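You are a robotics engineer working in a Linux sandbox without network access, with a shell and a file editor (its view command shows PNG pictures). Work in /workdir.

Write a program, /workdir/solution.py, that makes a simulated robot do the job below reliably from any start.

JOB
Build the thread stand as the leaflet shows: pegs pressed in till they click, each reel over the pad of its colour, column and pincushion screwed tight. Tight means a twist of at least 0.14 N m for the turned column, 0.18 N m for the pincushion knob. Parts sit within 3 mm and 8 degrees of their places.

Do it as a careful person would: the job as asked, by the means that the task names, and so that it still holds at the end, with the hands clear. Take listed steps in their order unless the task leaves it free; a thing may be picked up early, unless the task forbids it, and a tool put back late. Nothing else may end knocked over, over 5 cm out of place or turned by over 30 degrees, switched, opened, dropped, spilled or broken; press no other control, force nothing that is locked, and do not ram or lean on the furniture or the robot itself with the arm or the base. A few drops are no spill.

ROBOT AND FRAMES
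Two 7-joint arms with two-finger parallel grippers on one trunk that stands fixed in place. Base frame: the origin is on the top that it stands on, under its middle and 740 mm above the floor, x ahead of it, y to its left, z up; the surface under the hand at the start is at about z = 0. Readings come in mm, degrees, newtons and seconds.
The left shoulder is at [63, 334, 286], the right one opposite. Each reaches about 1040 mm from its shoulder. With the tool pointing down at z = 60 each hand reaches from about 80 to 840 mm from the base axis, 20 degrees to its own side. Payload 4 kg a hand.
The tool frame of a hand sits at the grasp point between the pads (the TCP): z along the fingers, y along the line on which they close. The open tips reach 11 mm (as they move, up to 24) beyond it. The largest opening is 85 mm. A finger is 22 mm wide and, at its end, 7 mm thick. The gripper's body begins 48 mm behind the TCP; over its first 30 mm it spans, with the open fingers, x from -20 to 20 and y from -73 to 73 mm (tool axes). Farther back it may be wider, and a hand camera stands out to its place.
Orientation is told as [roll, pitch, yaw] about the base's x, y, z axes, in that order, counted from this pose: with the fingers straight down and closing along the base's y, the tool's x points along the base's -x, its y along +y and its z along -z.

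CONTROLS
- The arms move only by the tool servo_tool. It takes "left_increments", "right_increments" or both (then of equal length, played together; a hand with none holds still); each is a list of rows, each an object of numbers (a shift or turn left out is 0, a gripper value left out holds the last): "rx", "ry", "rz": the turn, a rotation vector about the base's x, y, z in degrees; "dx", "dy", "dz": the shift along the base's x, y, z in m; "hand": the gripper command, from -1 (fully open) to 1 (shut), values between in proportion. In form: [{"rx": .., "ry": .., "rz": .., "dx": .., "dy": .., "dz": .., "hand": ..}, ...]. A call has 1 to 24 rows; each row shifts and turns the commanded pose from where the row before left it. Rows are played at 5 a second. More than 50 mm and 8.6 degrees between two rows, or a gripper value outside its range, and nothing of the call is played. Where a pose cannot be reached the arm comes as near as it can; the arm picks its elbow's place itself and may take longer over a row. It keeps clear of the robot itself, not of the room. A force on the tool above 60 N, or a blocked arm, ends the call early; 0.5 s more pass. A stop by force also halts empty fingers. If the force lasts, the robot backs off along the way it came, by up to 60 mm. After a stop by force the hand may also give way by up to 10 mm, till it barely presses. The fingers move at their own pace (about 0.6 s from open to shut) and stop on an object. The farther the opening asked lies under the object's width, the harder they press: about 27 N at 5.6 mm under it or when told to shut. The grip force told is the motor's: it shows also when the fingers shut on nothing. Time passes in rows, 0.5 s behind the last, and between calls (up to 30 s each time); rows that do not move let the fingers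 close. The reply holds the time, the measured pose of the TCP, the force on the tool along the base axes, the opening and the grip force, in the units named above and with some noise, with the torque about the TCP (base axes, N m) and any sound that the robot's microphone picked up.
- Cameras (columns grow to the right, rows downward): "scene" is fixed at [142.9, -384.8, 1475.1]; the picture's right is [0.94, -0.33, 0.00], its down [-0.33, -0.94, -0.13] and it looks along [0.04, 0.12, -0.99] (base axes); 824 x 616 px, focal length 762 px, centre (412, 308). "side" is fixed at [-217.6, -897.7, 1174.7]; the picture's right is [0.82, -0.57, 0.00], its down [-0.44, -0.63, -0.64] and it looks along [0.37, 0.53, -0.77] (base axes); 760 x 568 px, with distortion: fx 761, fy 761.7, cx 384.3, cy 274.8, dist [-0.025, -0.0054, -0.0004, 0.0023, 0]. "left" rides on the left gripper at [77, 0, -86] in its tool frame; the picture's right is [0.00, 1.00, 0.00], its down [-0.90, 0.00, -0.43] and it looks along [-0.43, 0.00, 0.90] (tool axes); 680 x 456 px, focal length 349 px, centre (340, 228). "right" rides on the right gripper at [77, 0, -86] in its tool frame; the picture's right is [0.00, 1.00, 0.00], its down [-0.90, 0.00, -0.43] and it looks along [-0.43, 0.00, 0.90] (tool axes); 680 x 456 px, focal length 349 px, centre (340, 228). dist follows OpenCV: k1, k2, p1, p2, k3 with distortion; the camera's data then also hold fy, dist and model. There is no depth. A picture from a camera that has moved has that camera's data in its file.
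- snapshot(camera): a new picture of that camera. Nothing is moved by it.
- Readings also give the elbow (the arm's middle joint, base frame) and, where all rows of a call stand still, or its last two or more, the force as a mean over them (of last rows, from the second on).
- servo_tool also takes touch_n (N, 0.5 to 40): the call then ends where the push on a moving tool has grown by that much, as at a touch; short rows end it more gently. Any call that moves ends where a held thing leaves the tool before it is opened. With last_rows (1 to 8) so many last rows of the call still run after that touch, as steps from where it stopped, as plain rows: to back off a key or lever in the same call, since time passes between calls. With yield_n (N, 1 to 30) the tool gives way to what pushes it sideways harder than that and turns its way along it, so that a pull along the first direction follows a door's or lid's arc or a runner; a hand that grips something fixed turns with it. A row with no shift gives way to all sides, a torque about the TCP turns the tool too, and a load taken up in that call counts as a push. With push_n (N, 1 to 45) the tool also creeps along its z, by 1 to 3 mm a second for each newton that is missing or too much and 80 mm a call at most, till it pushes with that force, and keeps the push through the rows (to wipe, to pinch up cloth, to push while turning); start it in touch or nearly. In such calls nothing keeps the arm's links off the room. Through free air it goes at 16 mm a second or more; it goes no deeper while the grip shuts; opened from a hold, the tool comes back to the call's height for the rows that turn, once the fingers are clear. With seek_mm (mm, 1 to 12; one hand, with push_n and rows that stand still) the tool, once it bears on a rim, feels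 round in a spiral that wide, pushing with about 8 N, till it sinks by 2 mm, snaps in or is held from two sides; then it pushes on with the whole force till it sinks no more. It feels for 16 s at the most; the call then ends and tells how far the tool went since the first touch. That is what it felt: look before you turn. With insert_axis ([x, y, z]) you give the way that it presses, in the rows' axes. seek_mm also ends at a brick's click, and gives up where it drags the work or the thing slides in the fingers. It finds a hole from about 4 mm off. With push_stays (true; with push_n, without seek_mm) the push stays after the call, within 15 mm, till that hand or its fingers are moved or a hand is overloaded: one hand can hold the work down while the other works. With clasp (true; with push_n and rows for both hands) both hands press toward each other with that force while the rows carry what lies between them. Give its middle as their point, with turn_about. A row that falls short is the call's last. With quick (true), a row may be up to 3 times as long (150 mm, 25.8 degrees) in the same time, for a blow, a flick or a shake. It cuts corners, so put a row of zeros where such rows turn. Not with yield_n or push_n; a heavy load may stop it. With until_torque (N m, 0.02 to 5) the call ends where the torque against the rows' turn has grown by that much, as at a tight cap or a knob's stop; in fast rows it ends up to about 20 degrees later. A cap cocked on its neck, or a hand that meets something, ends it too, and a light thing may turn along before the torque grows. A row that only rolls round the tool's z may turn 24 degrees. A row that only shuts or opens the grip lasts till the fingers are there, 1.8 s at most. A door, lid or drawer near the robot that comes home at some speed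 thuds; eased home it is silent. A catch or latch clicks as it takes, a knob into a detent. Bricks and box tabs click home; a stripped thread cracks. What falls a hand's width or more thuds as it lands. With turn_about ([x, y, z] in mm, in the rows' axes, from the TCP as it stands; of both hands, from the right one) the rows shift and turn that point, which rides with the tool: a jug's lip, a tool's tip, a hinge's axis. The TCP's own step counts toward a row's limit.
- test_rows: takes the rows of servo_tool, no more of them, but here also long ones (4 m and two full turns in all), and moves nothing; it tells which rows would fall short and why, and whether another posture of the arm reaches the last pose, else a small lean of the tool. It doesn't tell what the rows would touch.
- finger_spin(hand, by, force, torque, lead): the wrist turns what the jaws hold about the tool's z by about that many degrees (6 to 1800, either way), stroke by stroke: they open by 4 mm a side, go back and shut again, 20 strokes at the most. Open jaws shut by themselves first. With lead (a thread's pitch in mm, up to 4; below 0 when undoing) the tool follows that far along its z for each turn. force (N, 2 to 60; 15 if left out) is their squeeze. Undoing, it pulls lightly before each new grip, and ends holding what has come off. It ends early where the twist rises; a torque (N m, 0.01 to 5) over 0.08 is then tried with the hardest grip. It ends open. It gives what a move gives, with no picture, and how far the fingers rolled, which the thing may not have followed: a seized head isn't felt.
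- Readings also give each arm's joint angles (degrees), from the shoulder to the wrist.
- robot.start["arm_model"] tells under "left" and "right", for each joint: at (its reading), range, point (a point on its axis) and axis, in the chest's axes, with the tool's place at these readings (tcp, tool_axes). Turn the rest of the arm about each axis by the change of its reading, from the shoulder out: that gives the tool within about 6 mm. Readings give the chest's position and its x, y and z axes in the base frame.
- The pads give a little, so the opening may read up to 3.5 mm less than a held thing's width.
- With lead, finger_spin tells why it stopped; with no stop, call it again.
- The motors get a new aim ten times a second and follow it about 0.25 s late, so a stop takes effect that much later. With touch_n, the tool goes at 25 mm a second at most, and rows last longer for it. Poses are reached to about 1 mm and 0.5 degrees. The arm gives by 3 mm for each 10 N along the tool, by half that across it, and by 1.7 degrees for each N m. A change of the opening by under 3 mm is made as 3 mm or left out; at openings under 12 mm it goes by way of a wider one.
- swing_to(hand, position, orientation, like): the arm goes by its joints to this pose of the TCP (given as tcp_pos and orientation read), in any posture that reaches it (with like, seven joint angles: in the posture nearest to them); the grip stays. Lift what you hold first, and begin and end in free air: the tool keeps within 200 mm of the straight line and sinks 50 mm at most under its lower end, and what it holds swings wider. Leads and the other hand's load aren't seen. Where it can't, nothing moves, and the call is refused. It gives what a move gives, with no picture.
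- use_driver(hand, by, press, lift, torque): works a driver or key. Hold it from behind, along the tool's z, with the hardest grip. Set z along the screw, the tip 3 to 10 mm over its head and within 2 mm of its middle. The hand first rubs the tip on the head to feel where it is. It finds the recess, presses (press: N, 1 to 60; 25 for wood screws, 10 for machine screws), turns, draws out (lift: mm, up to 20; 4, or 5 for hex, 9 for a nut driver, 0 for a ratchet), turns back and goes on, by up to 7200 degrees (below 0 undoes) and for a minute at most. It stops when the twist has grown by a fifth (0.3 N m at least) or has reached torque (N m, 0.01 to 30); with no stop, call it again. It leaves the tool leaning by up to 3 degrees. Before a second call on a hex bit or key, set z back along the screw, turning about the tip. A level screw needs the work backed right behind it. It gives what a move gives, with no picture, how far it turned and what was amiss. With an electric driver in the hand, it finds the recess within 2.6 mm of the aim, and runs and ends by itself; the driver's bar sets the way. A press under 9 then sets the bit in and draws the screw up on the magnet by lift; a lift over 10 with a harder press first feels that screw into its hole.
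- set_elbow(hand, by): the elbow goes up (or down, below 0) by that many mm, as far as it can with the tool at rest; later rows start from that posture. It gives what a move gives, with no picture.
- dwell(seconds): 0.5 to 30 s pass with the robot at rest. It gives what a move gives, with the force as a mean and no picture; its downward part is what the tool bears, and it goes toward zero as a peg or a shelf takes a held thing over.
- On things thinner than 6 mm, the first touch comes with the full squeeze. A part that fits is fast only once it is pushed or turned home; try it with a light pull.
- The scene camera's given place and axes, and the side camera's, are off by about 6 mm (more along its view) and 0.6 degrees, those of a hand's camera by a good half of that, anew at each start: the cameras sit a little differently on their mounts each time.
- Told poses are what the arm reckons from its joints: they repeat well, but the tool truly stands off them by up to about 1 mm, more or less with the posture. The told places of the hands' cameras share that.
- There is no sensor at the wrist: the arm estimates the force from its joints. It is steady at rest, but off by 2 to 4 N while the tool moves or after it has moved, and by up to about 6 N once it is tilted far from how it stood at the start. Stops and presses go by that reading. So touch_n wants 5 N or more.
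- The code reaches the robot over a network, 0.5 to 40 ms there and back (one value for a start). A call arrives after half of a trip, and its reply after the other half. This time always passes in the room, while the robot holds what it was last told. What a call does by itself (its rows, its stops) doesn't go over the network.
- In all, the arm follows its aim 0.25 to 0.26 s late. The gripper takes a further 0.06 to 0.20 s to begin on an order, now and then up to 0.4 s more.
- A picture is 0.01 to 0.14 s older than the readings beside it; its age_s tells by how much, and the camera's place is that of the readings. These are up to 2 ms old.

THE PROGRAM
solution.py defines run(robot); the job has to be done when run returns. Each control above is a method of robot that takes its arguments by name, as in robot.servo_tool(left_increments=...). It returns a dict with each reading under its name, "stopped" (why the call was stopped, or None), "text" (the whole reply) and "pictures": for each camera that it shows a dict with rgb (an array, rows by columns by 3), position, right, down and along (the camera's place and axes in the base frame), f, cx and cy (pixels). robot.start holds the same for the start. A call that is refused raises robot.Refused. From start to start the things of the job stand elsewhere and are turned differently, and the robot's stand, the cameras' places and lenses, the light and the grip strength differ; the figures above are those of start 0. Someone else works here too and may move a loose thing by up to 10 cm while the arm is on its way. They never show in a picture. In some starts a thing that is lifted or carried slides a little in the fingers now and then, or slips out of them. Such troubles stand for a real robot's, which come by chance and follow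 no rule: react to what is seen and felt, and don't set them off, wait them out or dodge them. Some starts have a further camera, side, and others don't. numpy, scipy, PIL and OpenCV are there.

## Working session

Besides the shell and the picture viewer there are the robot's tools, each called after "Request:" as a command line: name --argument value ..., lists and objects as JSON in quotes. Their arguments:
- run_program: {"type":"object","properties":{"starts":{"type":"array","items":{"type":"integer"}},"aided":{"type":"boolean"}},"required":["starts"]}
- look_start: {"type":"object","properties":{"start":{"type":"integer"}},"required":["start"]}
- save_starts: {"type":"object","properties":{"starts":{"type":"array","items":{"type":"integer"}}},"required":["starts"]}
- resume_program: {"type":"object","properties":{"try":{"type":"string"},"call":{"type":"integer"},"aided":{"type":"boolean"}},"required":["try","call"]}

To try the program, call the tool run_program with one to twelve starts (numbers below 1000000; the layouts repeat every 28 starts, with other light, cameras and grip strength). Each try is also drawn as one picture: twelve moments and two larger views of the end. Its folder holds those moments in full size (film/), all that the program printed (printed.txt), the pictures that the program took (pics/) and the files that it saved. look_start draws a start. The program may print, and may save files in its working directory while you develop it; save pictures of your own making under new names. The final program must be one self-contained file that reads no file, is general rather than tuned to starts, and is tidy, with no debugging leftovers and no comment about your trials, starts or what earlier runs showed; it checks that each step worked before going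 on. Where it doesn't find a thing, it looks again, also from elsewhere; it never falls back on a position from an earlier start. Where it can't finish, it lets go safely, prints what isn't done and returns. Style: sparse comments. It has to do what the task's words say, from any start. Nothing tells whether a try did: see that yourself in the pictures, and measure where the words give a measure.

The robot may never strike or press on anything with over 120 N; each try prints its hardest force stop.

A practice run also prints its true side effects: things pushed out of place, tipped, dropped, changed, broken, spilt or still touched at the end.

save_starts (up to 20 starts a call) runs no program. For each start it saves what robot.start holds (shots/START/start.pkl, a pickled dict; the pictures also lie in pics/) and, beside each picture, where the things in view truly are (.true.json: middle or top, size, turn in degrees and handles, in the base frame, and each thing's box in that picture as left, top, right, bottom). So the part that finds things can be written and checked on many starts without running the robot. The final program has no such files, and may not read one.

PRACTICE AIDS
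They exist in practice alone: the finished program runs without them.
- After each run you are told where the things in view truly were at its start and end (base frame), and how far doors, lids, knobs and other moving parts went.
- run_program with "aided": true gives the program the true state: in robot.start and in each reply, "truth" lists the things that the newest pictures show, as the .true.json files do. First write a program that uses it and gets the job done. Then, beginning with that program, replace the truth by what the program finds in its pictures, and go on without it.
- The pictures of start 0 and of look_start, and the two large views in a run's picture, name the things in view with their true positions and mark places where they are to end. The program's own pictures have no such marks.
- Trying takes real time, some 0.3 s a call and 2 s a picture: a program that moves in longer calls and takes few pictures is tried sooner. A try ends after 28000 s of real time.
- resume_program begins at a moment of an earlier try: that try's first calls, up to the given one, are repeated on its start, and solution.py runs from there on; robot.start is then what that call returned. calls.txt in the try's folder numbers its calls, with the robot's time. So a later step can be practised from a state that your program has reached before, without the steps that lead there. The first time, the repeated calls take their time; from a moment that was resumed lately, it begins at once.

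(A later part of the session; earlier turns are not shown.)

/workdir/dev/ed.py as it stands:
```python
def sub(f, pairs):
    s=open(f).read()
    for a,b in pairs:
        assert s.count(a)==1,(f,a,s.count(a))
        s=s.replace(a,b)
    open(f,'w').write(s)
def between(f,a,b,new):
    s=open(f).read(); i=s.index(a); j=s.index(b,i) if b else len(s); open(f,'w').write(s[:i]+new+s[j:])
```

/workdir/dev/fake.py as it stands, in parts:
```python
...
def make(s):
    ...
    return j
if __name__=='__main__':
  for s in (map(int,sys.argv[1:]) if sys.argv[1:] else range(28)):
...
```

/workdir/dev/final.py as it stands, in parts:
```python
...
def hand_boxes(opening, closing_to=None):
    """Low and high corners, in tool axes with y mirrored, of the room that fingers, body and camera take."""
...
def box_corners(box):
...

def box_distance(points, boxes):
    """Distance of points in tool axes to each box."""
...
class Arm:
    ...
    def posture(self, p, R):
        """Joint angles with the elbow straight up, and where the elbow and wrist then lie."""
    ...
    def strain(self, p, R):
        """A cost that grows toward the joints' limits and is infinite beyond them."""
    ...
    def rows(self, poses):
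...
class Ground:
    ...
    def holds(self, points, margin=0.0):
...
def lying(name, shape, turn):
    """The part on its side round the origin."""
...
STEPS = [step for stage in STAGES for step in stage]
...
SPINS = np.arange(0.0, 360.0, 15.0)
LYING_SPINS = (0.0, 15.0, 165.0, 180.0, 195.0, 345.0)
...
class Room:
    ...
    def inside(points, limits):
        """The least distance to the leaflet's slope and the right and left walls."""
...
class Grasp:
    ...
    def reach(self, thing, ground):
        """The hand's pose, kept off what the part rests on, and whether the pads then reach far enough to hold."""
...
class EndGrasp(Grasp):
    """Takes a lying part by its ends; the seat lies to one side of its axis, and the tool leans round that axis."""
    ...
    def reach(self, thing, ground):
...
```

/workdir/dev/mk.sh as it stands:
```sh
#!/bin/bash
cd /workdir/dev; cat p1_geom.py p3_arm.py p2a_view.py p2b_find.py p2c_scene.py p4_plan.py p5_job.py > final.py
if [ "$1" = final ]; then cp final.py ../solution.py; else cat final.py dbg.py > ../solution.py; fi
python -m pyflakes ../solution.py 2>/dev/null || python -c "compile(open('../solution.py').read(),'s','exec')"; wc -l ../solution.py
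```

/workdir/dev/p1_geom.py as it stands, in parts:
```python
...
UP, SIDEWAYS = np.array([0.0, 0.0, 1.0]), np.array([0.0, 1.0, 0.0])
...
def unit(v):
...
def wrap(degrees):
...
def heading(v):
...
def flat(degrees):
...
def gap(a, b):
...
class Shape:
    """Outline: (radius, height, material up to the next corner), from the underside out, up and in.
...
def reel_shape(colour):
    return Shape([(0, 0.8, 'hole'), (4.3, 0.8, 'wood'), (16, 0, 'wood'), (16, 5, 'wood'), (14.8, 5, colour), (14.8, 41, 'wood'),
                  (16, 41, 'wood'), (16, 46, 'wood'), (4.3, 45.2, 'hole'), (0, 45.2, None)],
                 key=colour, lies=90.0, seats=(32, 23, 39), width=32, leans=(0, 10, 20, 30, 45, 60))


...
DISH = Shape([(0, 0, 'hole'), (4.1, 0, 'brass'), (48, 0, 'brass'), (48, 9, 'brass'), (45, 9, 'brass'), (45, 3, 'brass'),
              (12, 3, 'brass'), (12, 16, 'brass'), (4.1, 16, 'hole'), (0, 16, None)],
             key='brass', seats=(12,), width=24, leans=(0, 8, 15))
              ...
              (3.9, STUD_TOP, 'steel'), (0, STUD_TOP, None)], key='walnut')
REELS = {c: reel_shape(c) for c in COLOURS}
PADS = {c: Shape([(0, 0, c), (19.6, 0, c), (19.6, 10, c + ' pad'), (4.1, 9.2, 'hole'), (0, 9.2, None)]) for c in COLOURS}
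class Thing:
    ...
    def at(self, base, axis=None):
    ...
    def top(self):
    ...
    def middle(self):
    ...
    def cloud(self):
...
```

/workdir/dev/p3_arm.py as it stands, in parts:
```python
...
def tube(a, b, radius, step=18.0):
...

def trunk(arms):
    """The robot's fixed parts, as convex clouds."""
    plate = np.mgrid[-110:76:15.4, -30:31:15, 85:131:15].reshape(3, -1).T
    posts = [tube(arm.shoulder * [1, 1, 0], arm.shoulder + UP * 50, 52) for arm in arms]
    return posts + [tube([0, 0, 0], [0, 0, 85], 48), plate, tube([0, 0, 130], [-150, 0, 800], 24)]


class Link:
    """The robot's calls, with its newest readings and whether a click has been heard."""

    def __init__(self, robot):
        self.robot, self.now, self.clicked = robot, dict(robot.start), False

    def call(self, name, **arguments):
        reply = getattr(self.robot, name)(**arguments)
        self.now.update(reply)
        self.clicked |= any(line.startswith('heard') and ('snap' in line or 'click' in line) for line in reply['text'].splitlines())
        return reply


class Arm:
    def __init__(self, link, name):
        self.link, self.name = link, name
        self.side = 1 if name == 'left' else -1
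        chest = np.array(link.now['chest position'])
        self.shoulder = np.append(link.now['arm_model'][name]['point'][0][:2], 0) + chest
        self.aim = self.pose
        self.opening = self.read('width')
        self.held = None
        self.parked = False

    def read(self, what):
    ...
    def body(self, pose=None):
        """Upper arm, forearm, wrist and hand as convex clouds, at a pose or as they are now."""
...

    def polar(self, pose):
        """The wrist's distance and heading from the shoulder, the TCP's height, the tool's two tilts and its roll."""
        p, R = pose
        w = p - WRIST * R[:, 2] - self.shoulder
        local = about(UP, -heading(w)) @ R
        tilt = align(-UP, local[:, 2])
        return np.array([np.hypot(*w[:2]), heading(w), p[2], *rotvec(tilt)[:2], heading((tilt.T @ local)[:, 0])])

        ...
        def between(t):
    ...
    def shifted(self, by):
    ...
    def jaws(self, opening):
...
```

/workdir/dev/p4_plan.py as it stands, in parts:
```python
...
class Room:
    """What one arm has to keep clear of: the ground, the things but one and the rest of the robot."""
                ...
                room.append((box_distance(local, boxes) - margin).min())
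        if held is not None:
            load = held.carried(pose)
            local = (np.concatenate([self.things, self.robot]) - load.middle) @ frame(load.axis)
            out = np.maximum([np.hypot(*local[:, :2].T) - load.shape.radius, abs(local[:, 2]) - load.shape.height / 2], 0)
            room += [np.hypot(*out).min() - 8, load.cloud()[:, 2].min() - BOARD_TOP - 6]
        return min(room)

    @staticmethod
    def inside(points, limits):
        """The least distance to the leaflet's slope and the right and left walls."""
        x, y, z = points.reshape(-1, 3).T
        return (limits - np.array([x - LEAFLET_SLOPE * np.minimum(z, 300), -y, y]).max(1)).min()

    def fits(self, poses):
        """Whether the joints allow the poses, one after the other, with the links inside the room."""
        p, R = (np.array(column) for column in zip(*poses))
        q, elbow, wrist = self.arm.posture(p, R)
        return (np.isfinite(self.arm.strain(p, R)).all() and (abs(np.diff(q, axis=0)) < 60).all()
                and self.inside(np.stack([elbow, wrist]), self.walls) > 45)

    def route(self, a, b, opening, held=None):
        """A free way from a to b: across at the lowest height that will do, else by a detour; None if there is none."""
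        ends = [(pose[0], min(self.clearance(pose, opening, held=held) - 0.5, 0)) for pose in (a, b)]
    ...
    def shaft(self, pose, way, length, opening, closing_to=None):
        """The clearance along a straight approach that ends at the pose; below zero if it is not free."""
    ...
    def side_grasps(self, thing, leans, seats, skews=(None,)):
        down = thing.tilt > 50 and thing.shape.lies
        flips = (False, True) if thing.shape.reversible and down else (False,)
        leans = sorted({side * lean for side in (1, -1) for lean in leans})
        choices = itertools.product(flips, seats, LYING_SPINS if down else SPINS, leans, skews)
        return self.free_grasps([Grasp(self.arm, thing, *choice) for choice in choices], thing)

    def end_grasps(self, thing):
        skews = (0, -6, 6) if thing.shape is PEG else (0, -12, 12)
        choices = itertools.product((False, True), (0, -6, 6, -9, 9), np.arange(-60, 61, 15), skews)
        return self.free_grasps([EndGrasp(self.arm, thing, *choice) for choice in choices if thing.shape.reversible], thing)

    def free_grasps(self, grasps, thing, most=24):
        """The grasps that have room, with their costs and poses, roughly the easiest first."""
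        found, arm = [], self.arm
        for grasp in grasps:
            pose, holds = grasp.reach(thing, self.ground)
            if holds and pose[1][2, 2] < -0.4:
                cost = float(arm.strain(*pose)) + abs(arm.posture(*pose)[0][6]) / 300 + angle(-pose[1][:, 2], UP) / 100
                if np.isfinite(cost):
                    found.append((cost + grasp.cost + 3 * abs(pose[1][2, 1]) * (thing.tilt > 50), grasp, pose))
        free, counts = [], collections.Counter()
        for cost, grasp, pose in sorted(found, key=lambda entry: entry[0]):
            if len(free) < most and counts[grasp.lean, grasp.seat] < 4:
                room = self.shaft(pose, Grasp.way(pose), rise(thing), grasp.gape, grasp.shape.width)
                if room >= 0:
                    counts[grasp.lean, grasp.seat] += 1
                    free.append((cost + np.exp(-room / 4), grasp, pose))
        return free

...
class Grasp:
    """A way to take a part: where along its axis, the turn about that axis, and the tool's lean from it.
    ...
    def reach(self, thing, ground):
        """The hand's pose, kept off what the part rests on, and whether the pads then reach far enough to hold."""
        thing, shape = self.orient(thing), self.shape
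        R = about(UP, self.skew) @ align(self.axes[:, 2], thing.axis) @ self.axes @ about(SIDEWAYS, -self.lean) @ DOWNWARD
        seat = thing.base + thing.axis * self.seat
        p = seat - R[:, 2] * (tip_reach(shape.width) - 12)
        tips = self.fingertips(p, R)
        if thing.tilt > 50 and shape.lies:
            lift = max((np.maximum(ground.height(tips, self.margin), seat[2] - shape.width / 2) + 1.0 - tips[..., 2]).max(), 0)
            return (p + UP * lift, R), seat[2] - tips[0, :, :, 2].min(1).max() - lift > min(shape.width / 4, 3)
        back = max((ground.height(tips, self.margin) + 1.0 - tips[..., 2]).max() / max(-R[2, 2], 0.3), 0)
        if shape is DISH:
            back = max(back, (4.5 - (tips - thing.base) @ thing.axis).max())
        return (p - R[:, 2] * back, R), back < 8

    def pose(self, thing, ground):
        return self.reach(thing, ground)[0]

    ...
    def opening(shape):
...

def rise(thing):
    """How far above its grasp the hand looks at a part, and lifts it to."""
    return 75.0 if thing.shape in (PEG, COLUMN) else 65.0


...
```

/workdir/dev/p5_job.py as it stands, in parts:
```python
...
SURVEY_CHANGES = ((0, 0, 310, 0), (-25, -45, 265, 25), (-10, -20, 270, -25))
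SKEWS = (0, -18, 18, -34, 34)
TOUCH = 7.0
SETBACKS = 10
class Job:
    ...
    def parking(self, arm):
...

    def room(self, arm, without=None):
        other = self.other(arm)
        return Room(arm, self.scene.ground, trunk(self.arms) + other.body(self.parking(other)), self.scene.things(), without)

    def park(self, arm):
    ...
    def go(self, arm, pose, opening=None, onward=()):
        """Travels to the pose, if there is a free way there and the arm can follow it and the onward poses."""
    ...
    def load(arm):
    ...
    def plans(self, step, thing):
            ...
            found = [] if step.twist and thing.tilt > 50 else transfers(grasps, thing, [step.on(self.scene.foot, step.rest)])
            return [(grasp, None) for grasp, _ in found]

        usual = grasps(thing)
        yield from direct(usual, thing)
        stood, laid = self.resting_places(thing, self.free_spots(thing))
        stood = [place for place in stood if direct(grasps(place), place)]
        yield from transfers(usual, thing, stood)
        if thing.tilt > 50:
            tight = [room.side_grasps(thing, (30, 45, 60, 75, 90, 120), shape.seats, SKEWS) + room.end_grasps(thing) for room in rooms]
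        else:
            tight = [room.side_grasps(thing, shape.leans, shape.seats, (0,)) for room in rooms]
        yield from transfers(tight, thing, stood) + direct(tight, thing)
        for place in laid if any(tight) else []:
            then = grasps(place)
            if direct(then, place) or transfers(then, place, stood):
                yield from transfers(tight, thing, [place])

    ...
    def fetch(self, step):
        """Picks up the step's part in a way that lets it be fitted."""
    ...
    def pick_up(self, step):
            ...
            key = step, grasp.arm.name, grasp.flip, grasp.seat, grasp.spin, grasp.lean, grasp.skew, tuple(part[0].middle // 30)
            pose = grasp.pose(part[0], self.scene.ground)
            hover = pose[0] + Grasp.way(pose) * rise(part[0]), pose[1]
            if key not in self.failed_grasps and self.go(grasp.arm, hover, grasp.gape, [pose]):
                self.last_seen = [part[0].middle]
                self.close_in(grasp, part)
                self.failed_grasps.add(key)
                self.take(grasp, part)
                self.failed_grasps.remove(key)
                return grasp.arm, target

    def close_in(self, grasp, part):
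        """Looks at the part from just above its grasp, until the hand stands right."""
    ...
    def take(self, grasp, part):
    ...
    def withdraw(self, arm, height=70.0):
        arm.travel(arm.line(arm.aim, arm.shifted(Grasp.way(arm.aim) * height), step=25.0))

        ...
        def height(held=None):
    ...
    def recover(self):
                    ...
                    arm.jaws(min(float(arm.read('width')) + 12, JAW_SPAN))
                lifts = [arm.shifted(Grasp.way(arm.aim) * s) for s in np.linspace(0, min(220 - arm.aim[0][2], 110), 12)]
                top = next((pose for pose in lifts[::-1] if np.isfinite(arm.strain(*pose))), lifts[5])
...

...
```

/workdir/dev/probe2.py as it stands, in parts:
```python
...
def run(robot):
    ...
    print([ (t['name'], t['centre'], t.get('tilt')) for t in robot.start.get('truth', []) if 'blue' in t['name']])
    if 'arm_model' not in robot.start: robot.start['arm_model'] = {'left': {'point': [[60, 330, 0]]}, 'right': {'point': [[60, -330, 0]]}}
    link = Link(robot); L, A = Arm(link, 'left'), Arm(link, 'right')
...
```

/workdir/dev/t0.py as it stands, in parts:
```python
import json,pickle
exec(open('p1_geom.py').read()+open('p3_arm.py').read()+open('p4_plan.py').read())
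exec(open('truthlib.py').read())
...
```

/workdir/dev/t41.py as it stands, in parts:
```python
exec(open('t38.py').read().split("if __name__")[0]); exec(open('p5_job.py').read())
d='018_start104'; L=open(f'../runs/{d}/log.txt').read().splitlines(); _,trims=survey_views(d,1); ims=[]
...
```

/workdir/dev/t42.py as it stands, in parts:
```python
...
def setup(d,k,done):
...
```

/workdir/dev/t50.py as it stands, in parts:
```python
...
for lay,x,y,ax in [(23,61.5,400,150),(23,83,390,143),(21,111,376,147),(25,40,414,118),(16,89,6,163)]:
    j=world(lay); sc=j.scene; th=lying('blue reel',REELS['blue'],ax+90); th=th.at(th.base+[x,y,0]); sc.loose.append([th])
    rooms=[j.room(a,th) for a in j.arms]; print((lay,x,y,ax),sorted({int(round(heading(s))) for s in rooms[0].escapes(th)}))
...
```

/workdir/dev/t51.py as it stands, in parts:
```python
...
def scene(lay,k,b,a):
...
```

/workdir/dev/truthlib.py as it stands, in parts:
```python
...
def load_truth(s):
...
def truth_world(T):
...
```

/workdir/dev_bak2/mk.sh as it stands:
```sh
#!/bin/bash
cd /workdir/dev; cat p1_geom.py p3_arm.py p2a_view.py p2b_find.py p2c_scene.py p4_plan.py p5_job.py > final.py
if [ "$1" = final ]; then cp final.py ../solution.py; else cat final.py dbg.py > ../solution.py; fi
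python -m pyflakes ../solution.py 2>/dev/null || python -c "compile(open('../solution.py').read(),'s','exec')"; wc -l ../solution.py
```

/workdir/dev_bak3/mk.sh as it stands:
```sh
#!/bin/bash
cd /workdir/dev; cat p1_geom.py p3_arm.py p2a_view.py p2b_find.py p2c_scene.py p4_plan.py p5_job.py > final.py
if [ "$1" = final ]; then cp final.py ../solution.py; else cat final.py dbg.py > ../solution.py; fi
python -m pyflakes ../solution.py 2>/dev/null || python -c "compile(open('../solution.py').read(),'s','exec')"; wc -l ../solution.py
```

```bash
cd /workdir; rm -rf dev_bak4; cp -r dev dev_bak4; cd dev; python3 - <<'E'
from ed import *
sub('p1_geom.py',[
("seats=(32, 23, 39), width=32","seats=(32, 23, 39, 16), width=32"),
("REELS = {c: reel_shape(c)","PLINTH = Shape([(0, 0, 'steel'), (46, 0, 'steel'), (46, 37, 'steel'), (0, 37, None)])\nREELS = {c: reel_shape(c)")])
between('p3_arm.py','def trunk(arms):','class Link:','''def trunk(arms, snug=False):
    """The robot's fixed parts, as convex clouds: with some room to spare, or snug and without their plinths."""
    plate = np.mgrid[-110:76:15.4, -30:31:15, 85:131:15].reshape(3, -1).T
    low, radii, step = (PLINTH.height, [PLINTH.radius + 0.5] * 3, 7.0) if snug else (0.0, (52, 52, 48), 18.0)
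    tops = [arm.shoulder + UP * 50 for arm in arms] + [UP * 85]
    posts = [tube([*top[:2], low], top, radius, step) for top, radius in zip(tops, radii)]
    return posts + [plate, tube([0, 0, 130], [-150, 0, 800], 24)]


''')
sub('p3_arm.py',[
("        self.aim = self.pose\n        self.opening = self.read('width')\n","        self.posts = self.shoulder * [[1, 1, 0], [1, -1, 0], [0, 0, 0]]\n        self.aim = self.pose\n        self.opening = self.read('width')\n"),
("    def polar(self, pose):",'''    def by_post(self, point):
        """From 0, away from the posts of the arms and the mast, to 1 right beside one."""
        return np.clip((100 - gap(point, self.posts).min()) / 10, 0, 1)

    def way(self, pose):
        """The direction from which the open fingers come: from above along their faces, beside a post along their length."""
        (p, R), share = pose, self.by_post(pose[0])
        return unit((1 - share) * unit(UP - R[:, 1] * R[2, 1]) - share * R[:, 2])

    def polar(self, pose):'''.replace("(p, R), share = pose, self.by_post(pose[0])","R, share = pose[1], self.by_post(pose[0])"))])
sub('p4_plan.py',[
("self.shaft(pose, Grasp.way(pose), rise","self.shaft(pose, arm.way(pose), rise"),
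('''

    @staticmethod
    def way(pose):
        """The direction from which the open fingers come: from above, along their faces."""
        y = pose[1][:, 1]
        return unit(UP - y * y[2])
''','\n')])
sub('p5_job.py',[
('''    def room(self, arm, without=None):
        other = self.other(arm)
        return Room(arm, self.scene.ground, trunk(self.arms) + other.body(self.parking(other)), self.scene.things(), without)
''','''    def room(self, arm, without=None, snug=False):
        other, things = self.other(arm), self.scene.things() + [Thing('plinth', PLINTH, post) for post in arm.posts if snug]
        return Room(arm, self.scene.ground, trunk(self.arms, snug) + other.body(self.parking(other)), things, without)
'''),
('''        if thing.tilt > 50:
            tight = [room.side_grasps(thing, (30, 45, 60, 75, 90, 120), shape.seats, SKEWS) + room.end_grasps(thing) for room in rooms]
        else:
            tight = [room.side_grasps(thing, shape.leans, shape.seats, (0,)) for room in rooms]
''','''        snug = [self.room(arm, thing, snug=True) for arm in self.arms]
        if thing.tilt > 50:
            tight = [room.side_grasps(thing, (30, 45, 60, 75, 90, 120), shape.seats, SKEWS) + room.end_grasps(thing) for room in snug]
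        else:
            tight = [room.side_grasps(thing, shape.leans, shape.seats, (0, 7.5)) for room in snug]
'''),
('''            pose = grasp.pose(part[0], self.scene.ground)
            hover = pose[0] + Grasp.way(pose) * rise(part[0]), pose[1]
            if key not in self.failed_grasps and self.go(grasp.arm, hover, grasp.gape, [pose]):
                self.last_seen = [part[0].middle]
                self.close_in(grasp, part)
                self.failed_grasps.add(key)
                self.take(grasp, part)
                self.failed_grasps.remove(key)
                return grasp.arm, target
''','''            if key in self.failed_grasps:
                continue
            arm, pose = grasp.arm, grasp.pose(part[0], self.scene.ground)
            if arm.by_post(pose[0]) and abs(arm.opening - grasp.gape) > 3:
                # The arm judges its room beside the robot by the present opening.
                arm.jaws(grasp.gape)
            if self.go(arm, (pose[0] + arm.way(pose) * rise(part[0]), pose[1]), grasp.gape, [pose]):
                self.last_seen = [part[0].middle]
                self.close_in(grasp, part)
                self.failed_grasps.add(key)
                self.take(grasp, part)
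                self.failed_grasps.remove(key)
                return arm, target
'''),
("            hover = pose[0] + Grasp.way(pose) * rise(part[0]), pose[1]\n            near_enough","            hover = pose[0] + arm.way(pose) * rise(part[0]), pose[1]\n            near_enough"),
("arm.shifted(Grasp.way(arm.aim) * height)","arm.shifted(arm.way(arm.aim) * height)"),
("arm.shifted(Grasp.way(arm.aim) * s)","arm.shifted(arm.way(arm.aim) * s)")])
E
cat > g2.py <<'E'
exec(open('fake.py').read().split("if __name__")[0])
import multiprocessing as mp
def case(a):
    s,seed,kind,which=a; rng=np.random.default_rng(seed)
    j=make(s); sc=j.scene; post=np.array([[60,330,0],[60,-330,0],[0,0,0]][which],float)
    name={'stand':'blue reel','lie':'blue reel','peg':'peg','column':'column','knob':'knob'}[kind]
    step=next(x for x in STEPS if x.name==name)
    for x in STEPS:
        if STEPS.index(x)<STEPS.index(step) or (name=='blue reel' and x.name=='white reel'):
            sc.mounted[x]=x.home; p=next(p for p in sc.loose if p[0].name==x.name); sc.loose.remove(p); sc.sockets+=p[1:]
    part=next(p for p in sc.loose if p[0].name==name); sc.loose.remove(part); sc.sockets+=part[1:]
    sc.loose=[p for p in sc.loose if p[0].name!=name]
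    for _ in range(200):
        phi=rng.uniform(-115,115); turn=rng.uniform(0,360); g=rng.choice([0,0,3,8,16,30])
        t=Thing(name,step.shape,np.zeros(3)) if kind=='stand' else lying(name,step.shape,turn)
        r=next(r for r in np.arange(160,40,-.5) if gap(t.cloud()+flat(phi)*r,[0,0,0]).min()<46.6+g)
        t=t.at(t.base+post+flat(phi)*r)
        if all(gap(t.middle,o.middle)>o.shape.radius+45 for o in sc.things()) and t.middle[0]>0 and sc.ground.holds(t.middle,30) and not sc.ground.height(t.cloud(),1).any(): break
    sc.loose.append([t]); t0=time.time()
    for arm in j.arms: j.park(arm)
    try: j.fetch(step); ok=True
    except Trouble as e: ok=False
    return ok,kind,which,s,seed,'phi %.0f r %.0f gap %d rel %.0f'%(phi,r,g,abs(wrap(2*(heading(t.axis)-phi)))/2),' '.join(j.notes),'%.0fs'%(time.time()-t0)
if __name__=='__main__':
    n=int(sys.argv[1]); jobs=[(k%28,k,kind.split(':')[0],int(kind.split(':')[1])) for kind in sys.argv[2:] for k in range(n)]
    with mp.Pool(os.cpu_count()) as P: res=P.map(case,jobs,1)
    for r in res:
        if not r[0] or os.environ.get('V'): print(*r)
    print(collections.Counter((r[1],r[2],r[0]) for r in res))
E
nproc; cp g2.py ../dev_bak4/; export OMP_NUM_THREADS=1 OPENBLAS_NUM_THREADS=1; (cd ../dev_bak4; time timeout 280 python3 g2.py 28 stand:0 lie:0 | tail -1); time timeout 280 python3 g2.py 28 stand:0 lie:0
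```

```text
2
Counter({('stand', 0, False): 23, ('lie', 0, True): 16, ('lie', 0, False): 12, ('stand', 0, True): 5})
False stand 0 0 0 phi 32 r 62 gap 0 rel 32  8s
False stand 0 3 3 phi -95 r 62 gap 0 rel 85  7s
False stand 0 4 4 phi 102 r 92 gap 30 rel 78 NOROUTE-go-pick_up NOROUTE-go-pick_up NOROUTE-go-pick_up NOROUTE-go-pick_up NOROUTE-go-pick_up NOROUTE-go-pick_up NOROUTE-go-pick_up NOROUTE-go-pick_up 17s
False stand 0 5 5 phi 70 r 65 gap 3 rel 70  7s
False stand 0 7 7 phi 29 r 70 gap 8 rel 29  15s
False stand 0 9 9 phi 85 r 62 gap 0 rel 85  7s
False stand 0 13 13 phi 84 r 62 gap 0 rel 84  7s
False stand 0 14 14 phi 76 r 62 gap 0 rel 76  6s
False stand 0 15 15 phi 44 r 62 gap 0 rel 44  7s
False stand 0 16 16 phi -35 r 62 gap 0 rel 35  7s
False stand 0 17 17 phi 79 r 66 gap 3 rel 79  6s
False stand 0 18 18 phi -96 r 62 gap 0 rel 84  6s
False stand 0 21 21 phi 65 r 65 gap 3 rel 65  6s
False stand 0 23 23 phi 45 r 62 gap 0 rel 45  6s
False stand 0 24 24 phi -39 r 78 gap 16 rel 39  5s
False lie 0 1 1 phi 3 r 66 gap 0 rel 69  10s
False lie 0 3 3 phi -95 r 61 gap 0 rel 89  6s
False lie 0 4 4 phi 102 r 100 gap 30 rel 8  4s
False lie 0 5 5 phi 70 r 74 gap 3 rel 49  6s
False lie 0 9 9 phi 85 r 65 gap 0 rel 72  5s
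False lie 0 13 13 phi 84 r 72 gap 0 rel 46  6s
False lie 0 16 16 phi -35 r 70 gap 0 rel 11  5s
False lie 0 17 17 phi 79 r 70 gap 3 rel 69  5s
False lie 0 21 21 phi 65 r 71 gap 3 rel 63  6s
False lie 0 23 23 phi 45 r 62 gap 0 rel 84  5s
False lie 0 24 24 phi -39 r 78 gap 16 rel 85  3s
Counter({('lie', 0, True): 17, ('stand', 0, False): 15, ('stand', 0, True): 13, ('lie', 0, False): 11})
real	2m18.891s
user	4m31.923s
sys	0m1.882s

real	3m2.327s
user	5m57.972s
sys	0m0.936s
```

```bash
cd /workdir/dev; python3 - <<'E'
s=open('g2.py').read()
s=s.replace("def case(a):","def setup(a):").replace("    try: j.fetch(step)","    return j,step,t,phi,r,g\ndef case(a):\n    s,seed,kind,which=a; j,step,t,phi,r,g=setup(a); t0=time.time()\n    try: j.fetch(step)")
open('g2.py','w').write(s)
E
cat > g3.py <<'E'
exec(open('g2.py').read().split("if __name__=='__main__':\n    n=")[0])
def parts(room,pose,opening,closing_to):
    p,R=pose; boxes=hand_boxes(opening,closing_to); out={}
    corners = p + box_corners([boxes[0] * [1, 0, 1] - boxes[1] * [0, 1, 0], boxes[1]]) @ R.T
    rest = corners[1:].reshape(-1, 3)
    out['ground']=(rest[:, 2] - room.ground.height(rest, 30)).min() - 2; out['wall']=room.inside(corners,room.limits)
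    for n,cloud, margin in (('thing',room.things, np.array([2.5, 3, 4, 5, 6, 8, 7, 8])), ('robot',room.robot, 10)):
        local=(cloud-p)@R; local=local[(abs(local[:, :2]) < 140).all(1) & (local[:, 2] < 60)]
        if len(local):
            d=(box_distance(local,boxes)-margin).min(0); out[n+str(d.argmin())]=d.min()
    k=min(out,key=out.get); return k,round(out[k],1)
for spec in sys.argv[1:]:
    kind,s=spec.split(':'); s=int(s); j,step,t,phi,r,g=setup((s%28,s,kind,0)); print('==',spec,round(phi),r,t.middle,'left wall',j.scene.ground.left,'axis',round(heading(t.axis)))
    for arm in j.arms:
        room=j.room(arm,t,snug=True); rows=[]
        if t.tilt>50:
            gs=[Grasp(arm,t,*c) for c in itertools.product((0,1),t.shape.seats,LYING_SPINS,[s*l for s in(1,-1) for l in (30,45,60,75,90,120)],SKEWS)]
            gs+=[EndGrasp(arm,t,*c) for c in itertools.product((False, True), (0, -6, 6, -9, 9), np.arange(-60, 61, 15), (0,-12,12))]
        else: gs=[Grasp(arm,t,*c) for c in itertools.product((0,),t.shape.seats,SPINS,[s*l for s in(1,-1) for l in (20,30,45,60)],(0,7.5))]
        for gr in gs:
            pose,holds=gr.reach(t,j.scene.ground)
            if holds and pose[1][2,2]<-.4:
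                k,d=parts(room,pose,gr.gape,gr.shape.width)
                if d>-6: rows.append((d,k,type(gr).__name__[0],gr.seat,gr.spin,gr.lean,gr.skew,np.isfinite(arm.strain(*pose)),arm.posture(*pose)[0].round().astype(int).tolist(),round(room.shaft(pose,arm.way(pose),65,gr.gape,gr.shape.width),1)))
        rows.sort(key=lambda x:-x[0]); print(' ',arm.name,len(rows))
        for x in rows[:3]+[x for x in rows[3:] if x[7]][:2]: print('    ',*x)
E
python3 g3.py stand:0 stand:3 stand:5 stand:7 stand:24 lie:1 lie:4 lie:5 lie:16 lie:24
```

```text
== stand:0 32 62.0 [112.9 362.4  23. ] left wall 480.0 axis 0
  left 17
     -2.5 thing0 G 16 15.0 -30 0 False [-20, 41, 0, 149, 7, 20, -2] -1.0
     -2.5 thing0 G 16 180.0 60 0 False [-6, 61, 0, 125, 6, 54, 179] -1.0
     -2.5 thing0 G 16 180.0 60 7.5 False [-12, 61, 0, 125, 5, 54, 179] -1.0
     -3.9 robot0 G 23 0.0 -45 7.5 True [-13, 49, 0, 137, 6, 39, -1] -1.0
     -4.5 ground G 16 0.0 -45 0 True [-7, 50, 0, 137, 8, 38, -1] -1.0
  right 9
     -2.5 thing0 G 16 180.0 60 0 False [64, 98, 0, 0, -55, 107, 111] -1.0
     -2.5 thing0 G 16 180.0 60 7.5 False [66, 98, 0, 0, -53, 113, 114] -1.0
     -2.7 robot1 G 16 165.0 60 7.5 False [63, 98, 0, 0, -57, 102, 107] -1.0
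     -4.9 robot1 G 16 165.0 60 0 True [63, 85, 0, 32, -58, 86, 120] -1.0
== stand:3 -95 62.0 [ 54.3 268.3  23. ] left wall 780.0 axis 0
  left 39
     0.7 robot1 G 23 255.0 -30 7.5 False [97, 39, 0, 149, 1, 22, 0] -1.0
     0.7 thing0 G 16 255.0 -30 7.5 False [97, 41, 0, 149, 1, 20, 0] -1.0
     0.0 thing0 G 16 270.0 -30 0 False [91, 41, 0, 149, -2, 20, 1] -1.0
     -1.9 thing0 G 23 270.0 -45 7.5 True [85, 49, 0, 137, -3, 40, 0] -1.0
     -2.9 robot0 G 23 285.0 -45 0 True [79, 49, 0, 137, -5, 39, 1] -1.0
  right 39
     1.0 thing0 G 16 255.0 -30 7.5 False [93, 46, 0, 108, 125, 7, 46] -1.0
     0.7 robot1 G 23 255.0 -30 7.5 False [93, 45, 0, 108, 118, 6, 52] -1.0
     0.3 thing0 G 16 270.0 -30 0 False [91, 46, 0, 109, 175, 5, 4] -1.0
     -0.9 thing0 G 16 255.0 -30 0 True [96, 46, 0, 107, 99, 11, 62] -1.0
     -1.7 robot1 G 23 255.0 -30 0 True [96, 46, 0, 107, 95, 10, 67] -1.0
== stand:5 70 65.0 [ 82.1 391.1  23. ] left wall 480.0 axis 0
  left 0
  right 0
== stand:7 29 70.5 [121.8 363.9  23. ] left wall 530.0 axis 0
  left 86
     7.8 thing0 G 16 15.0 -30 7.5 False [-24, 40, 0, 147, 3, 22, -1] -1.0
     6.9 thing0 G 23 15.0 -30 7.5 False [-24, 39, 0, 147, 2, 24, -1] -1.0
     5.3 thing0 G 16 15.0 -30 0 False [-19, 40, 0, 147, 6, 22, -2] -1.0
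     1.2 ground G 23 0.0 -45 7.5 True [-13, 49, 0, 135, 5, 41, -1] 1.2
     1.2 ground G 23 15.0 -45 0 True [-18, 49, 0, 135, 3, 41, 0] 1.2
  right 22
     5.0 thing0 G 16 195.0 60 0 False [67, 97, 0, 0, -50, 118, 118] -1.0
     2.3 thing0 G 16 180.0 60 7.5 False [65, 98, 0, 0, -53, 113, 114] -1.0
     2.2 robot0 G 23 195.0 60 0 False [67, 97, 0, 0, -50, 118, 118] -1.0
     -2.5 thing0 G 16 165.0 60 0 True [62, 87, 0, 29, -58, 88, 118] -1.0
     -3.2 robot1 G 16 150.0 60 7.5 True [61, 80, 0, 46, -62, 77, 124] -1.0
== stand:24 -39 78.0 [120.6 280.9  23. ] left wall 880.0 axis 0
  left 34
     -0.4 thing6 G 39 330.0 -20 0 False [34, 29, 0, 154, -4, 17, 1] -1.0
     -0.6 thing6 G 39 330.0 -20 7.5 False [29, 29, 0, 154, -8, 17, 1] -1.0
     -2.3 thing2 G 39 285.0 -20 7.5 False [56, 29, 0, 155, 15, 16, -3] -1.0
     -5.0 thing3 G 23 270.0 -45 0 True [78, 49, 0, 137, 14, 39, -2] -1.0
     -5.0 thing3 G 23 270.0 -45 7.5 True [72, 49, 0, 136, 12, 40, -2] -1.0
  right 34
     -0.4 thing6 G 39 330.0 -20 0 True [74, 53, 0, 77, -26, 48, -87] -1.0
     -0.6 thing6 G 39 330.0 -20 7.5 True [74, 54, 0, 73, -25, 53, -81] -1.0
     -2.3 thing2 G 39 285.0 -20 7.5 True [79, 47, 0, 91, -24, 28, -126] -1.0
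     -2.9 thing6 G 39 345.0 -20 0 True [74, 56, 0, 69, -24, 58, -76] -1.0
     -4.0 thing2 G 32 285.0 -20 7.5 True [79, 48, 0, 91, -25, 27, -125] -1.0
== lie:1 3 66.0 [125.9 333.1  16. ] left wall 830.0 axis -108
  left 33
     8.9 ground E 6 0.0 -30 12 False [3, 41, 0, 147, 3, 22, -1] -1.0
     8.9 ground E 9 0.0 -30 12 False [3, 41, 0, 147, 3, 23, -1] -1.0
     3.8 thing0 E 0 0.0 -30 12 False [3, 41, 0, 148, 4, 21, -1] -1.0
     -2.6 robot6 G 39 165.0 -30 0 True [-68, 61, 0, 128, -14, 52, -160] -1.0
     -4.5 ground G 39 0.0 45 -18 True [-45, 48, 0, 137, -10, 40, 1] -1.0
  right 25
     8.9 ground E 6 0.0 -30 12 True [70, 71, 0, 42, -30, 76, -66] 4.0
     8.9 ground E 9 0.0 -30 12 True [70, 72, 0, 42, -30, 76, -66] 4.0
     3.8 thing0 E 0 0.0 -30 12 True [71, 71, 0, 43, -30, 75, -66] 3.8
     1.5 thing6 E 6 0.0 -30 0 True [70, 66, 0, 56, -34, 64, -71] 1.5
     -1.1 thing0 E -6 0.0 -30 12 True [71, 71, 0, 44, -30, 75, -67] -1.0
== lie:4 102 100.0 [ 39.4 427.8  16. ] left wall 630.0 axis 94
  left 72
     20.8 ground G 32 0.0 75 34 False [-113, 34, 0, 155, -33, 7, 18] -1.0
     20.8 ground G 39 0.0 75 34 False [-112, 33, 0, 154, -28, 9, 13] -1.0
     19.1 ground G 32 0.0 75 -18 False [-90, 33, 0, 155, 30, 7, -16] -1.0
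  right 61
     20.8 ground G 32 0.0 75 34 False [95, 87, 0, 0, 8, 105, 34] -1.0
     20.8 ground G 39 0.0 75 34 False [95, 87, 0, 0, 8, 105, 34] -1.0
     19.1 ground G 32 0.0 75 -18 False [90, 87, 0, 0, -4, 107, -15] -1.0
== lie:5 70 74.5 [ 85.3 400.1  16. ] left wall 480.0 axis -159
  left 4
     -3.2 robot1 G 32 180.0 -30 -18 False [-16, 61, 0, 127, 14, 52, 178] -1.0
     -4.2 wall G 39 180.0 -45 -18 False [-18, 50, 0, 138, 18, 37, 177] -1.0
     -4.5 ground G 39 0.0 45 -18 True [-18, 50, 0, 138, 18, 37, -3] -1.0
  right 2
     -3.2 robot1 G 32 180.0 -30 -18 False [67, 98, 0, 0, -55, 108, 110] -1.0
     -4.9 wall G 39 180.0 -30 -18 False [67, 98, 0, 0, -55, 108, 110] -1.0
== lie:16 -35 70.5 [117.8 289.6  16. ] left wall 830.0 axis 134
  left 0
  right 0
== lie:24 -39 77.5 [120.2 281.2  16. ] left wall 880.0 axis 56
  left 7
     -4.5 ground G 39 0.0 45 34 True [80, 50, 0, 135, 11, 40, -1] -1.0
     -5.0 thing3 G 16 180.0 -120 34 False [75, 41, 0, 149, 21, 21, -7] -1.0
     -5.0 thing3 G 32 0.0 45 34 True [79, 50, 0, 136, 13, 39, -2] -1.0
     -5.0 thing3 G 23 0.0 45 34 True [78, 50, 0, 137, 14, 38, -3] -1.0
  right 7
     -4.5 ground G 39 0.0 45 34 False [82, 50, 0, 120, -171, 36, -2] -1.0
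     -5.0 thing3 G 16 180.0 -120 34 False [83, 47, 0, 106, -129, 5, -45] -1.0
     -5.0 thing3 G 32 0.0 45 34 False [82, 51, 0, 119, -170, 35, -3] -1.0
```

```bash
cd /workdir/dev; python3 - <<'E'
from ed import *
import pickle
print(pickle.load(open('../shots/0/start.pkl','rb'))['arm_model']['left']['range'])
sub('p1_geom.py',[("leans=(0, 10, 20, 30, 45, 60))","leans=(0, 10, 20, 30, 37, 41, 45, 60))")])
sub('p4_plan.py',[
("choices = itertools.product((False, True), (0, -6, 6, -9, 9), np.arange(-60, 61, 15), skews)",
 "choices = itertools.product((False, True), (0, -6, 6, -9, 9), both_ways((0, 15, 30, 37, 41, 45, 60)), skews)"),
("        leans = sorted({side * lean for side in (1, -1) for lean in leans})\n        choices = itertools.product(flips, seats, LYING_SPINS if down else SPINS, leans, skews)",
 "        choices = itertools.product(flips, seats, LYING_SPINS if down else SPINS, both_ways(leans), skews)"),
("def rise(thing):","def both_ways(leans):\n    return sorted({side * lean for side in (1, -1) for lean in leans})\n\n\ndef rise(thing):"),
("""        if shape is DISH:
            back = max(back, (4.5 - (tips - thing.base) @ thing.axis).max())
        return (p - R[:, 2] * back, R), back < 8
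""","""        if shape is DISH:
            back = max(back, (4.5 - (tips - thing.base) @ thing.axis).max())
        elif abs(self.lean) >= 30:
            back = max(back, 7.5 * self.arm.by_post(seat))
        return (p - R[:, 2] * back, R), back < 8
""")])
sub('p5_job.py',[("(30, 45, 60, 75, 90, 120), shape.seats, SKEWS)","TIGHT_LEANS, shape.seats, SKEWS)"),
("SKEWS = (0, -18, 18, -34, 34)\n","TIGHT_LEANS, SKEWS = (30, 37, 41, 45, 60, 75, 90, 120), (0, -18, 18, -34, 34)\n")])
E
sed -i 's/for l in (30,45,60,75,90,120)/for l in TIGHT_LEANS/; s/np.arange(-60, 61, 15)/both_ways((0,15,30,37,41,45,60))/; s/for l in (20,30,45,60)/for l in (20,30,37,41,45,60)/' g3.py
export OMP_NUM_THREADS=1 OPENBLAS_NUM_THREADS=1; time timeout 560 python3 g2.py 28 stand:0 lie:0
```

```text
[[-175.0, 175.0], [-126.0, 126.0], [-175.0, 175.0], [2.0, 145.0], [-175.0, 175.0], [-117.0, 117.0], [-175.0, 175.0]]
False stand 0 0 0 phi 32 r 62 gap 0 rel 32  9s
False stand 0 4 4 phi 102 r 92 gap 30 rel 78 NOROUTE-go-pick_up NOROUTE-go-pick_up NOROUTE-go-pick_up NOROUTE-go-pick_up NOROUTE-go-pick_up NOROUTE-go-pick_up NOROUTE-go-pick_up NOROUTE-go-pick_up NOROUTE-go-pick_up NOROUTE-go-pick_up NOROUTE-go-pick_up NOROUTE-go-pick_up NOROUTE-go-pick_up NOROUTE-go-pick_up NOROUTE-go-pick_up NOROUTE-go-pick_up NOROUTE-go-pick_up NOROUTE-go-pick_up NOROUTE-go-pick_up NOROUTE-go-pick_up NOROUTE-go-pick_up NOROUTE-go-pick_up 30s
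False stand 0 5 5 phi 70 r 65 gap 3 rel 70  9s
False stand 0 9 9 phi 85 r 62 gap 0 rel 85  9s
False stand 0 13 13 phi 84 r 62 gap 0 rel 84  9s
False stand 0 14 14 phi 76 r 62 gap 0 rel 76  9s
False stand 0 16 16 phi -35 r 62 gap 0 rel 35  10s
False stand 0 17 17 phi 79 r 66 gap 3 rel 79  10s
False stand 0 21 21 phi 65 r 65 gap 3 rel 65  10s
False stand 0 24 24 phi -39 r 78 gap 16 rel 39  8s
False lie 0 4 4 phi 102 r 100 gap 30 rel 8  6s
False lie 0 5 5 phi 70 r 74 gap 3 rel 49  8s
False lie 0 9 9 phi 85 r 65 gap 0 rel 72  7s
False lie 0 13 13 phi 84 r 72 gap 0 rel 46  7s
False lie 0 16 16 phi -35 r 70 gap 0 rel 11  7s
False lie 0 17 17 phi 79 r 70 gap 3 rel 69  7s
False lie 0 21 21 phi 65 r 71 gap 3 rel 63  7s
False lie 0 24 24 phi -39 r 78 gap 16 rel 85  5s
Counter({('lie', 0, True): 20, ('stand', 0, True): 18, ('stand', 0, False): 10, ('lie', 0, False): 8})
real	4m9.692s
user	8m9.601s
sys	0m3.194s
```

```bash
cd /workdir/dev; export OMP_NUM_THREADS=1 OPENBLAS_NUM_THREADS=1; python3 g3.py stand:0 stand:4 stand:9 stand:13 stand:14 stand:16 stand:17 stand:21 lie:4 lie:9 lie:13 lie:21 | grep -v "False \[.*, 0, 0, " ; python3 - <<'E'
exec(open('fake.py').read().split("if __name__")[0])
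for s in range(28):
    foot,loose,g=truth_world(load_truth(s))
    near=[(t.name[:3],round(float(gap(t.middle,[60,330,0]))),round(float(heading(t.middle-[60,330,0]))),int(t.tilt>50)) for t in loose if gap(t.middle,[60,330,0])<135]
    print(s,'left',g.left-20,'foot',foot.base[:2],near)
E
```

```text
== stand:0 32 62.0 [112.9 362.4  23. ] left wall 480.0 axis 0
  left 26
     0.4 thing0 G 16 180.0 60 7.5 False [-12, 60, 0, 124, 4, 56, 180] -1.0
     0.2 thing0 G 16 15.0 -30 0 False [-19, 39, 0, 148, 6, 22, -2] -1.0
     -1.9 thing0 G 16 180.0 60 0 False [-5, 60, 0, 125, 6, 55, 179] -1.0
     -2.1 thing0 G 16 0.0 -45 7.5 True [-12, 49, 0, 136, 6, 40, -1] -1.0
     -2.5 thing0 G 16 0.0 -37 7.5 True [-13, 44, 0, 143, 7, 31, -1] -1.0
  right 9
     -4.5 robot1 G 16 165.0 60 0 True [62, 85, 0, 32, -58, 87, 119] -1.0
== stand:4 102 92.5 [ 40.9 420.5  23. ] left wall 630.0 axis 0
  left 266
     24.3 robot0 G 32 105.0 -20 0 False [-104, 31, 0, 152, -2, 18, 0] -1.0
     24.1 robot0 G 32 90.0 -20 7.5 False [-99, 31, 0, 152, 2, 18, 0] -1.0
     23.9 ground G 23 90.0 -20 7.5 False [-99, 33, 0, 152, 3, 15, -1] -1.0
     11.9 robot1 G 16 150.0 -37 0 True [-135, 44, 0, 141, -17, 33, 2] 8.8
     11.3 robot0 G 23 150.0 -37 0 True [-135, 42, 0, 141, -16, 34, 1] 8.9
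  right 242
== stand:9 85 62.0 [ 65.2 391.8  23. ] left wall 580.0 axis 0
  left 10
     -4.5 robot4 G 32 75.0 -20 7.5 False [-83, 32, 0, 157, 2, 11, -1] -1.0
     -4.7 robot4 G 32 90.0 -20 0 False [-88, 32, 0, 157, -3, 11, 1] -1.0
     -5.0 robot0 G 39 75.0 -20 7.5 False [-83, 29, 0, 157, 1, 14, 0] -1.0
  right 10
== stand:13 84 62.0 [ 66.6 391.6  23. ] left wall 480.0 axis 0
  left 0
  right 0
== stand:14 76 62.5 [ 75.  390.7  23. ] left wall 430.0 axis 0
  left 0
  right 0
== stand:16 -35 62.0 [110.8 294.5  23. ] left wall 830.0 axis 0
  left 1
     -5.2 thing6 G 16 285.0 -37 7.5 False [60, 44, 0, 143, 9, 30, -2] -1.0
  right 1
     -5.2 thing6 G 16 285.0 -37 7.5 True [74, 49, 0, 104, -100, 22, -47] -1.0
== stand:17 79 65.5 [ 72.1 394.4  23. ] left wall 580.0 axis 0
  left 22
     -1.0 robot4 G 32 75.0 -20 7.5 False [-81, 32, 0, 157, -2, 12, 1] -1.0
     -1.1 robot4 G 32 75.0 -20 0 False [-77, 32, 0, 157, 3, 12, -1] -1.0
     -1.6 robot4 G 23 75.0 -20 7.5 False [-81, 35, 0, 157, -3, 8, 2] -1.0
  right 22
== stand:21 65 65.0 [ 87.8 388.7  23. ] left wall 480.0 axis 0
  left 0
  right 0
== lie:4 102 100.0 [ 39.4 427.8  16. ] left wall 630.0 axis 94
  left 82
     20.8 ground G 32 0.0 75 34 False [-113, 34, 0, 155, -33, 7, 18] -1.0
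     20.8 ground G 39 0.0 75 34 False [-112, 33, 0, 154, -28, 9, 13] -1.0
     19.1 ground G 32 0.0 75 -18 False [-90, 33, 0, 155, 30, 7, -16] -1.0
  right 71
== lie:9 85 65.0 [ 65.5 394.8  16. ] left wall 580.0 axis 13
  left 6
     -2.6 robot4 E 9 0.0 -15 -12 False [-89, 37, 0, 161, -165, 3, 163] -1.0
     -4.9 robot1 G 39 0.0 60 18 False [-44, 41, 0, 149, 19, 20, -7] -1.0
     -5.4 robot4 E 9 0.0 -15 0 False [-96, 37, 0, 161, -148, 4, 141] -1.0
     -5.9 robot6 G 39 195.0 -30 0 True [-17, 61, 0, 129, 14, 51, 160] -1.0
  right 5
== lie:13 84 71.5 [ 67.6 401.1  16. ] left wall 480.0 axis -142
  left 0
  right 0
== lie:21 65 71.0 [ 90.4 394.2  16. ] left wall 480.0 axis 128
  left 0
  right 0
0 left 480.0 foot [ 358. -145.] []
1 left 830.0 foot [267. 189.] [('blu', 133, 34, 0)]
2 left 580.0 foot [292. -70.] [('whi', 109, -17, 1)]
3 left 780.0 foot [299. 135.] [('blu', 105, 14, 1)]
4 left 630.0 foot [220. -20.] [('yel', 102, -7, 0)]
5 left 480.0 foot [ 339. -171.] []
6 left 530.0 foot [ 281. -112.] [('yel', 128, -25, 0)]
7 left 530.0 foot [ 275. -112.] []
8 left 480.0 foot [ 354. -163.] []
9 left 580.0 foot [297. -69.] [('yel', 127, -44, 0)]
10 left 880.0 foot [232. 253.] []
11 left 530.0 foot [ 267. -110.] [('whi', 114, -53, 0)]
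12 left 480.0 foot [ 357. -144.] []
13 left 480.0 foot [ 331. -185.] []
14 left 430.0 foot [ 280. -217.] []
15 left 580.0 foot [303. -75.] [('yel', 133, 5, 0)]
16 left 830.0 foot [254. 206.] [('blu', 110, 21, 0), ('whi', 121, 66, 0)]
17 left 580.0 foot [285. -68.] []
18 left 630.0 foot [223. -23.] [('blu', 93, -79, 0), ('whi', 93, 41, 0)]
19 left 580.0 foot [272. -78.] [('yel', 127, -40, 0)]
20 left 480.0 foot [ 350. -159.] []
21 left 480.0 foot [ 321. -186.] []
22 left 480.0 foot [ 290. -161.] []
23 left 830.0 foot [226. 189.] [('blu', 111, 65, 0)]
24 left 880.0 foot [236. 235.] [('blu', 115, 106, 0)]
25 left 580.0 foot [291. -71.] [('yel', 96, -5, 0)]
26 left 480.0 foot [ 309. -152.] []
27 left 580.0 foot [303. -74.] [('yel', 122, -9, 0)]
```

```bash
cd /workdir/dev; python3 - <<'E'
s=open('g2.py').read()
s=s.replace("    j=make(s); sc=j.scene; post","    NEAR=[(1,34),(2,-17),(3,14),(4,-7),(6,-25),(9,-44),(11,-53),(15,5),(16,21),(16,66),(18,-79),(18,41),(19,-40),(23,65),(24,106),(25,-5),(27,-9)]\n    mid,spread=0,115\n    if which==0: (s,mid),spread=NEAR[seed%17],25\n    j=make(s); sc=j.scene; post")
s=s.replace("phi=rng.uniform(-115,115)","phi=mid+rng.uniform(-spread,spread)")
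open('g2.py','w').write(s)
E
cp g2.py ../dev_bak4/; export OMP_NUM_THREADS=1 OPENBLAS_NUM_THREADS=1; (time timeout 570 python3 g2.py 34 stand:0 lie:0) 2>&1 | sed 's/\(NOROUTE-go-pick_up \)\+/NOROUTE /g'
```

```text
Counter({('stand', 0, True): 34, ('lie', 0, True): 34})

real	4m23.017s
user	8m36.155s
sys	0m1.679s
```

```bash
cd /workdir/dev_bak4; export OMP_NUM_THREADS=1 OPENBLAS_NUM_THREADS=1; timeout 570 python3 g2.py 34 stand:0 lie:0 | tail -1
```

```text
Counter({('stand', 0, False): 25, ('lie', 0, True): 25, ('stand', 0, True): 9, ('lie', 0, False): 9})
```

```bash
cd /workdir/dev; export OMP_NUM_THREADS=1 OPENBLAS_NUM_THREADS=1; (time timeout 570 python3 g2.py 14 lie:2 peg:1 peg:2) 2>&1 | sed 's/\(NOROUTE-go-pick_up \)\+/NOROUTE /g'
```

```text
False lie 2 1 1 phi 3 r 66 gap 0 rel 69  7s
False peg 1 2 2 phi -55 r 56 gap 3 rel 72  2s
False peg 1 3 3 phi -95 r 50 gap 0 rel 89  2s
False peg 1 6 6 phi -29 r 58 gap 3 rel 66  2s
False peg 1 7 7 phi -63 r 67 gap 16 rel 81  2s
False peg 1 8 8 phi -40 r 60 gap 0 rel 55  2s
False peg 1 12 12 phi -57 r 62 gap 0 rel 52  2s
False peg 2 2 2 phi -55 r 56 gap 3 rel 72  3s
False peg 2 3 3 phi 19 r 68 gap 16 rel 75  3s
False peg 2 9 9 phi 85 r 52 gap 0 rel 72  3s
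Counter({('lie', 2, True): 13, ('peg', 2, True): 11, ('peg', 1, True): 8, ('peg', 1, False): 6, ('peg', 2, False): 3, ('lie', 2, False): 1})

real	1m32.487s
user	3m0.977s
sys	0m0.796s
```

```bash
cd /workdir; tail -24 runs/025_start135/solution.py | head -8; grep -n "^PRESET\|^UPTO" runs/025_start135/solution.py; head -5 runs/025_start135/calls.txt; head -3 runs/025_start135/log.txt; awk '$2>345 && $2<360' runs/024_start135/calls.txt; cat dev/pr.sh dev/show.sh
```

```text
    try: _run(robot)
    except Exception: print(traceback.format_exc()[-900:])
    print('sim %.0f s, real %.0f s' % (_S['link'].now['time_s'], _time.time() - t0))

# ---- resume
_init = Job.__init__
def _i(self, robot):
    if 'arm_model' not in robot.start: robot.start['arm_model'] = {'left': {'point': [[60, 330, 0]]}, 'right': {'point': [[60, -330, 0]]}}
2154:PRESET = lambda s: s in STEPS[:10] and s.name != 'blue reel'; UPTO = 2
1 1.3 s servo_tool
2 2.8 s servo_tool
3 10.8 s swing_to
4 11.5 s servo_tool
5 14.4 s servo_tool
[416] TROUBLE NoneType: None []
[417] SURVEY call 1
[419]    pic 1 left
242 347.2 s servo_tool
243 347.9 s servo_tool
244 349.6 s servo_tool
245 350.7 s servo_tool
246 351.7 s servo_tool
247 353.4 s servo_tool
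248 357.9 s servo_tool
249 359.4 s servo_tool
250 359.4 s snapshot
#!/bin/bash
sed -e 's/ q\[[^]]*\]//' -e "s/'size': \[[^]]*\], //" -e "s/'//g" $1/printed.txt | cut -c1-${2:-250}
show () 
{ 
    grep -v "   pic" $1/log.txt | awk -F'[][]' -v a=$2 -v b=$3 '$2>=a && $2<=b' | sed "s/<run_path>.//; s/stopped in row/row/; s/'in build', 'in g', //; s/'in g', //g; s/  */ /g" | cut -c1-${4:-210}
}
```

```bash
cd /workdir/dev; cat > mkres.sh <<'E'
#!/bin/bash
# mkres.sh "PRESET expr" UPTO [extra file]
cd /workdir/dev; ./mk.sh >/dev/null; cat res.py >> ../solution.py; echo "PRESET = lambda s: $1; UPTO = $2" >> ../solution.py; [ -n "$3" ] && cat $3 >> ../solution.py; python3 -m py_compile ../solution.py && echo built
E
chmod +x mkres.sh; awk '$2>410 && $2<420' ../runs/024_start135/calls.txt; ./mkres.sh "s in STEPS[:10] and s.name != 'blue reel'" 2
```

```text
288 413.4 s servo_tool
289 414.5 s servo_tool
290 415.9 s servo_tool
291 415.9 s snapshot
built
```

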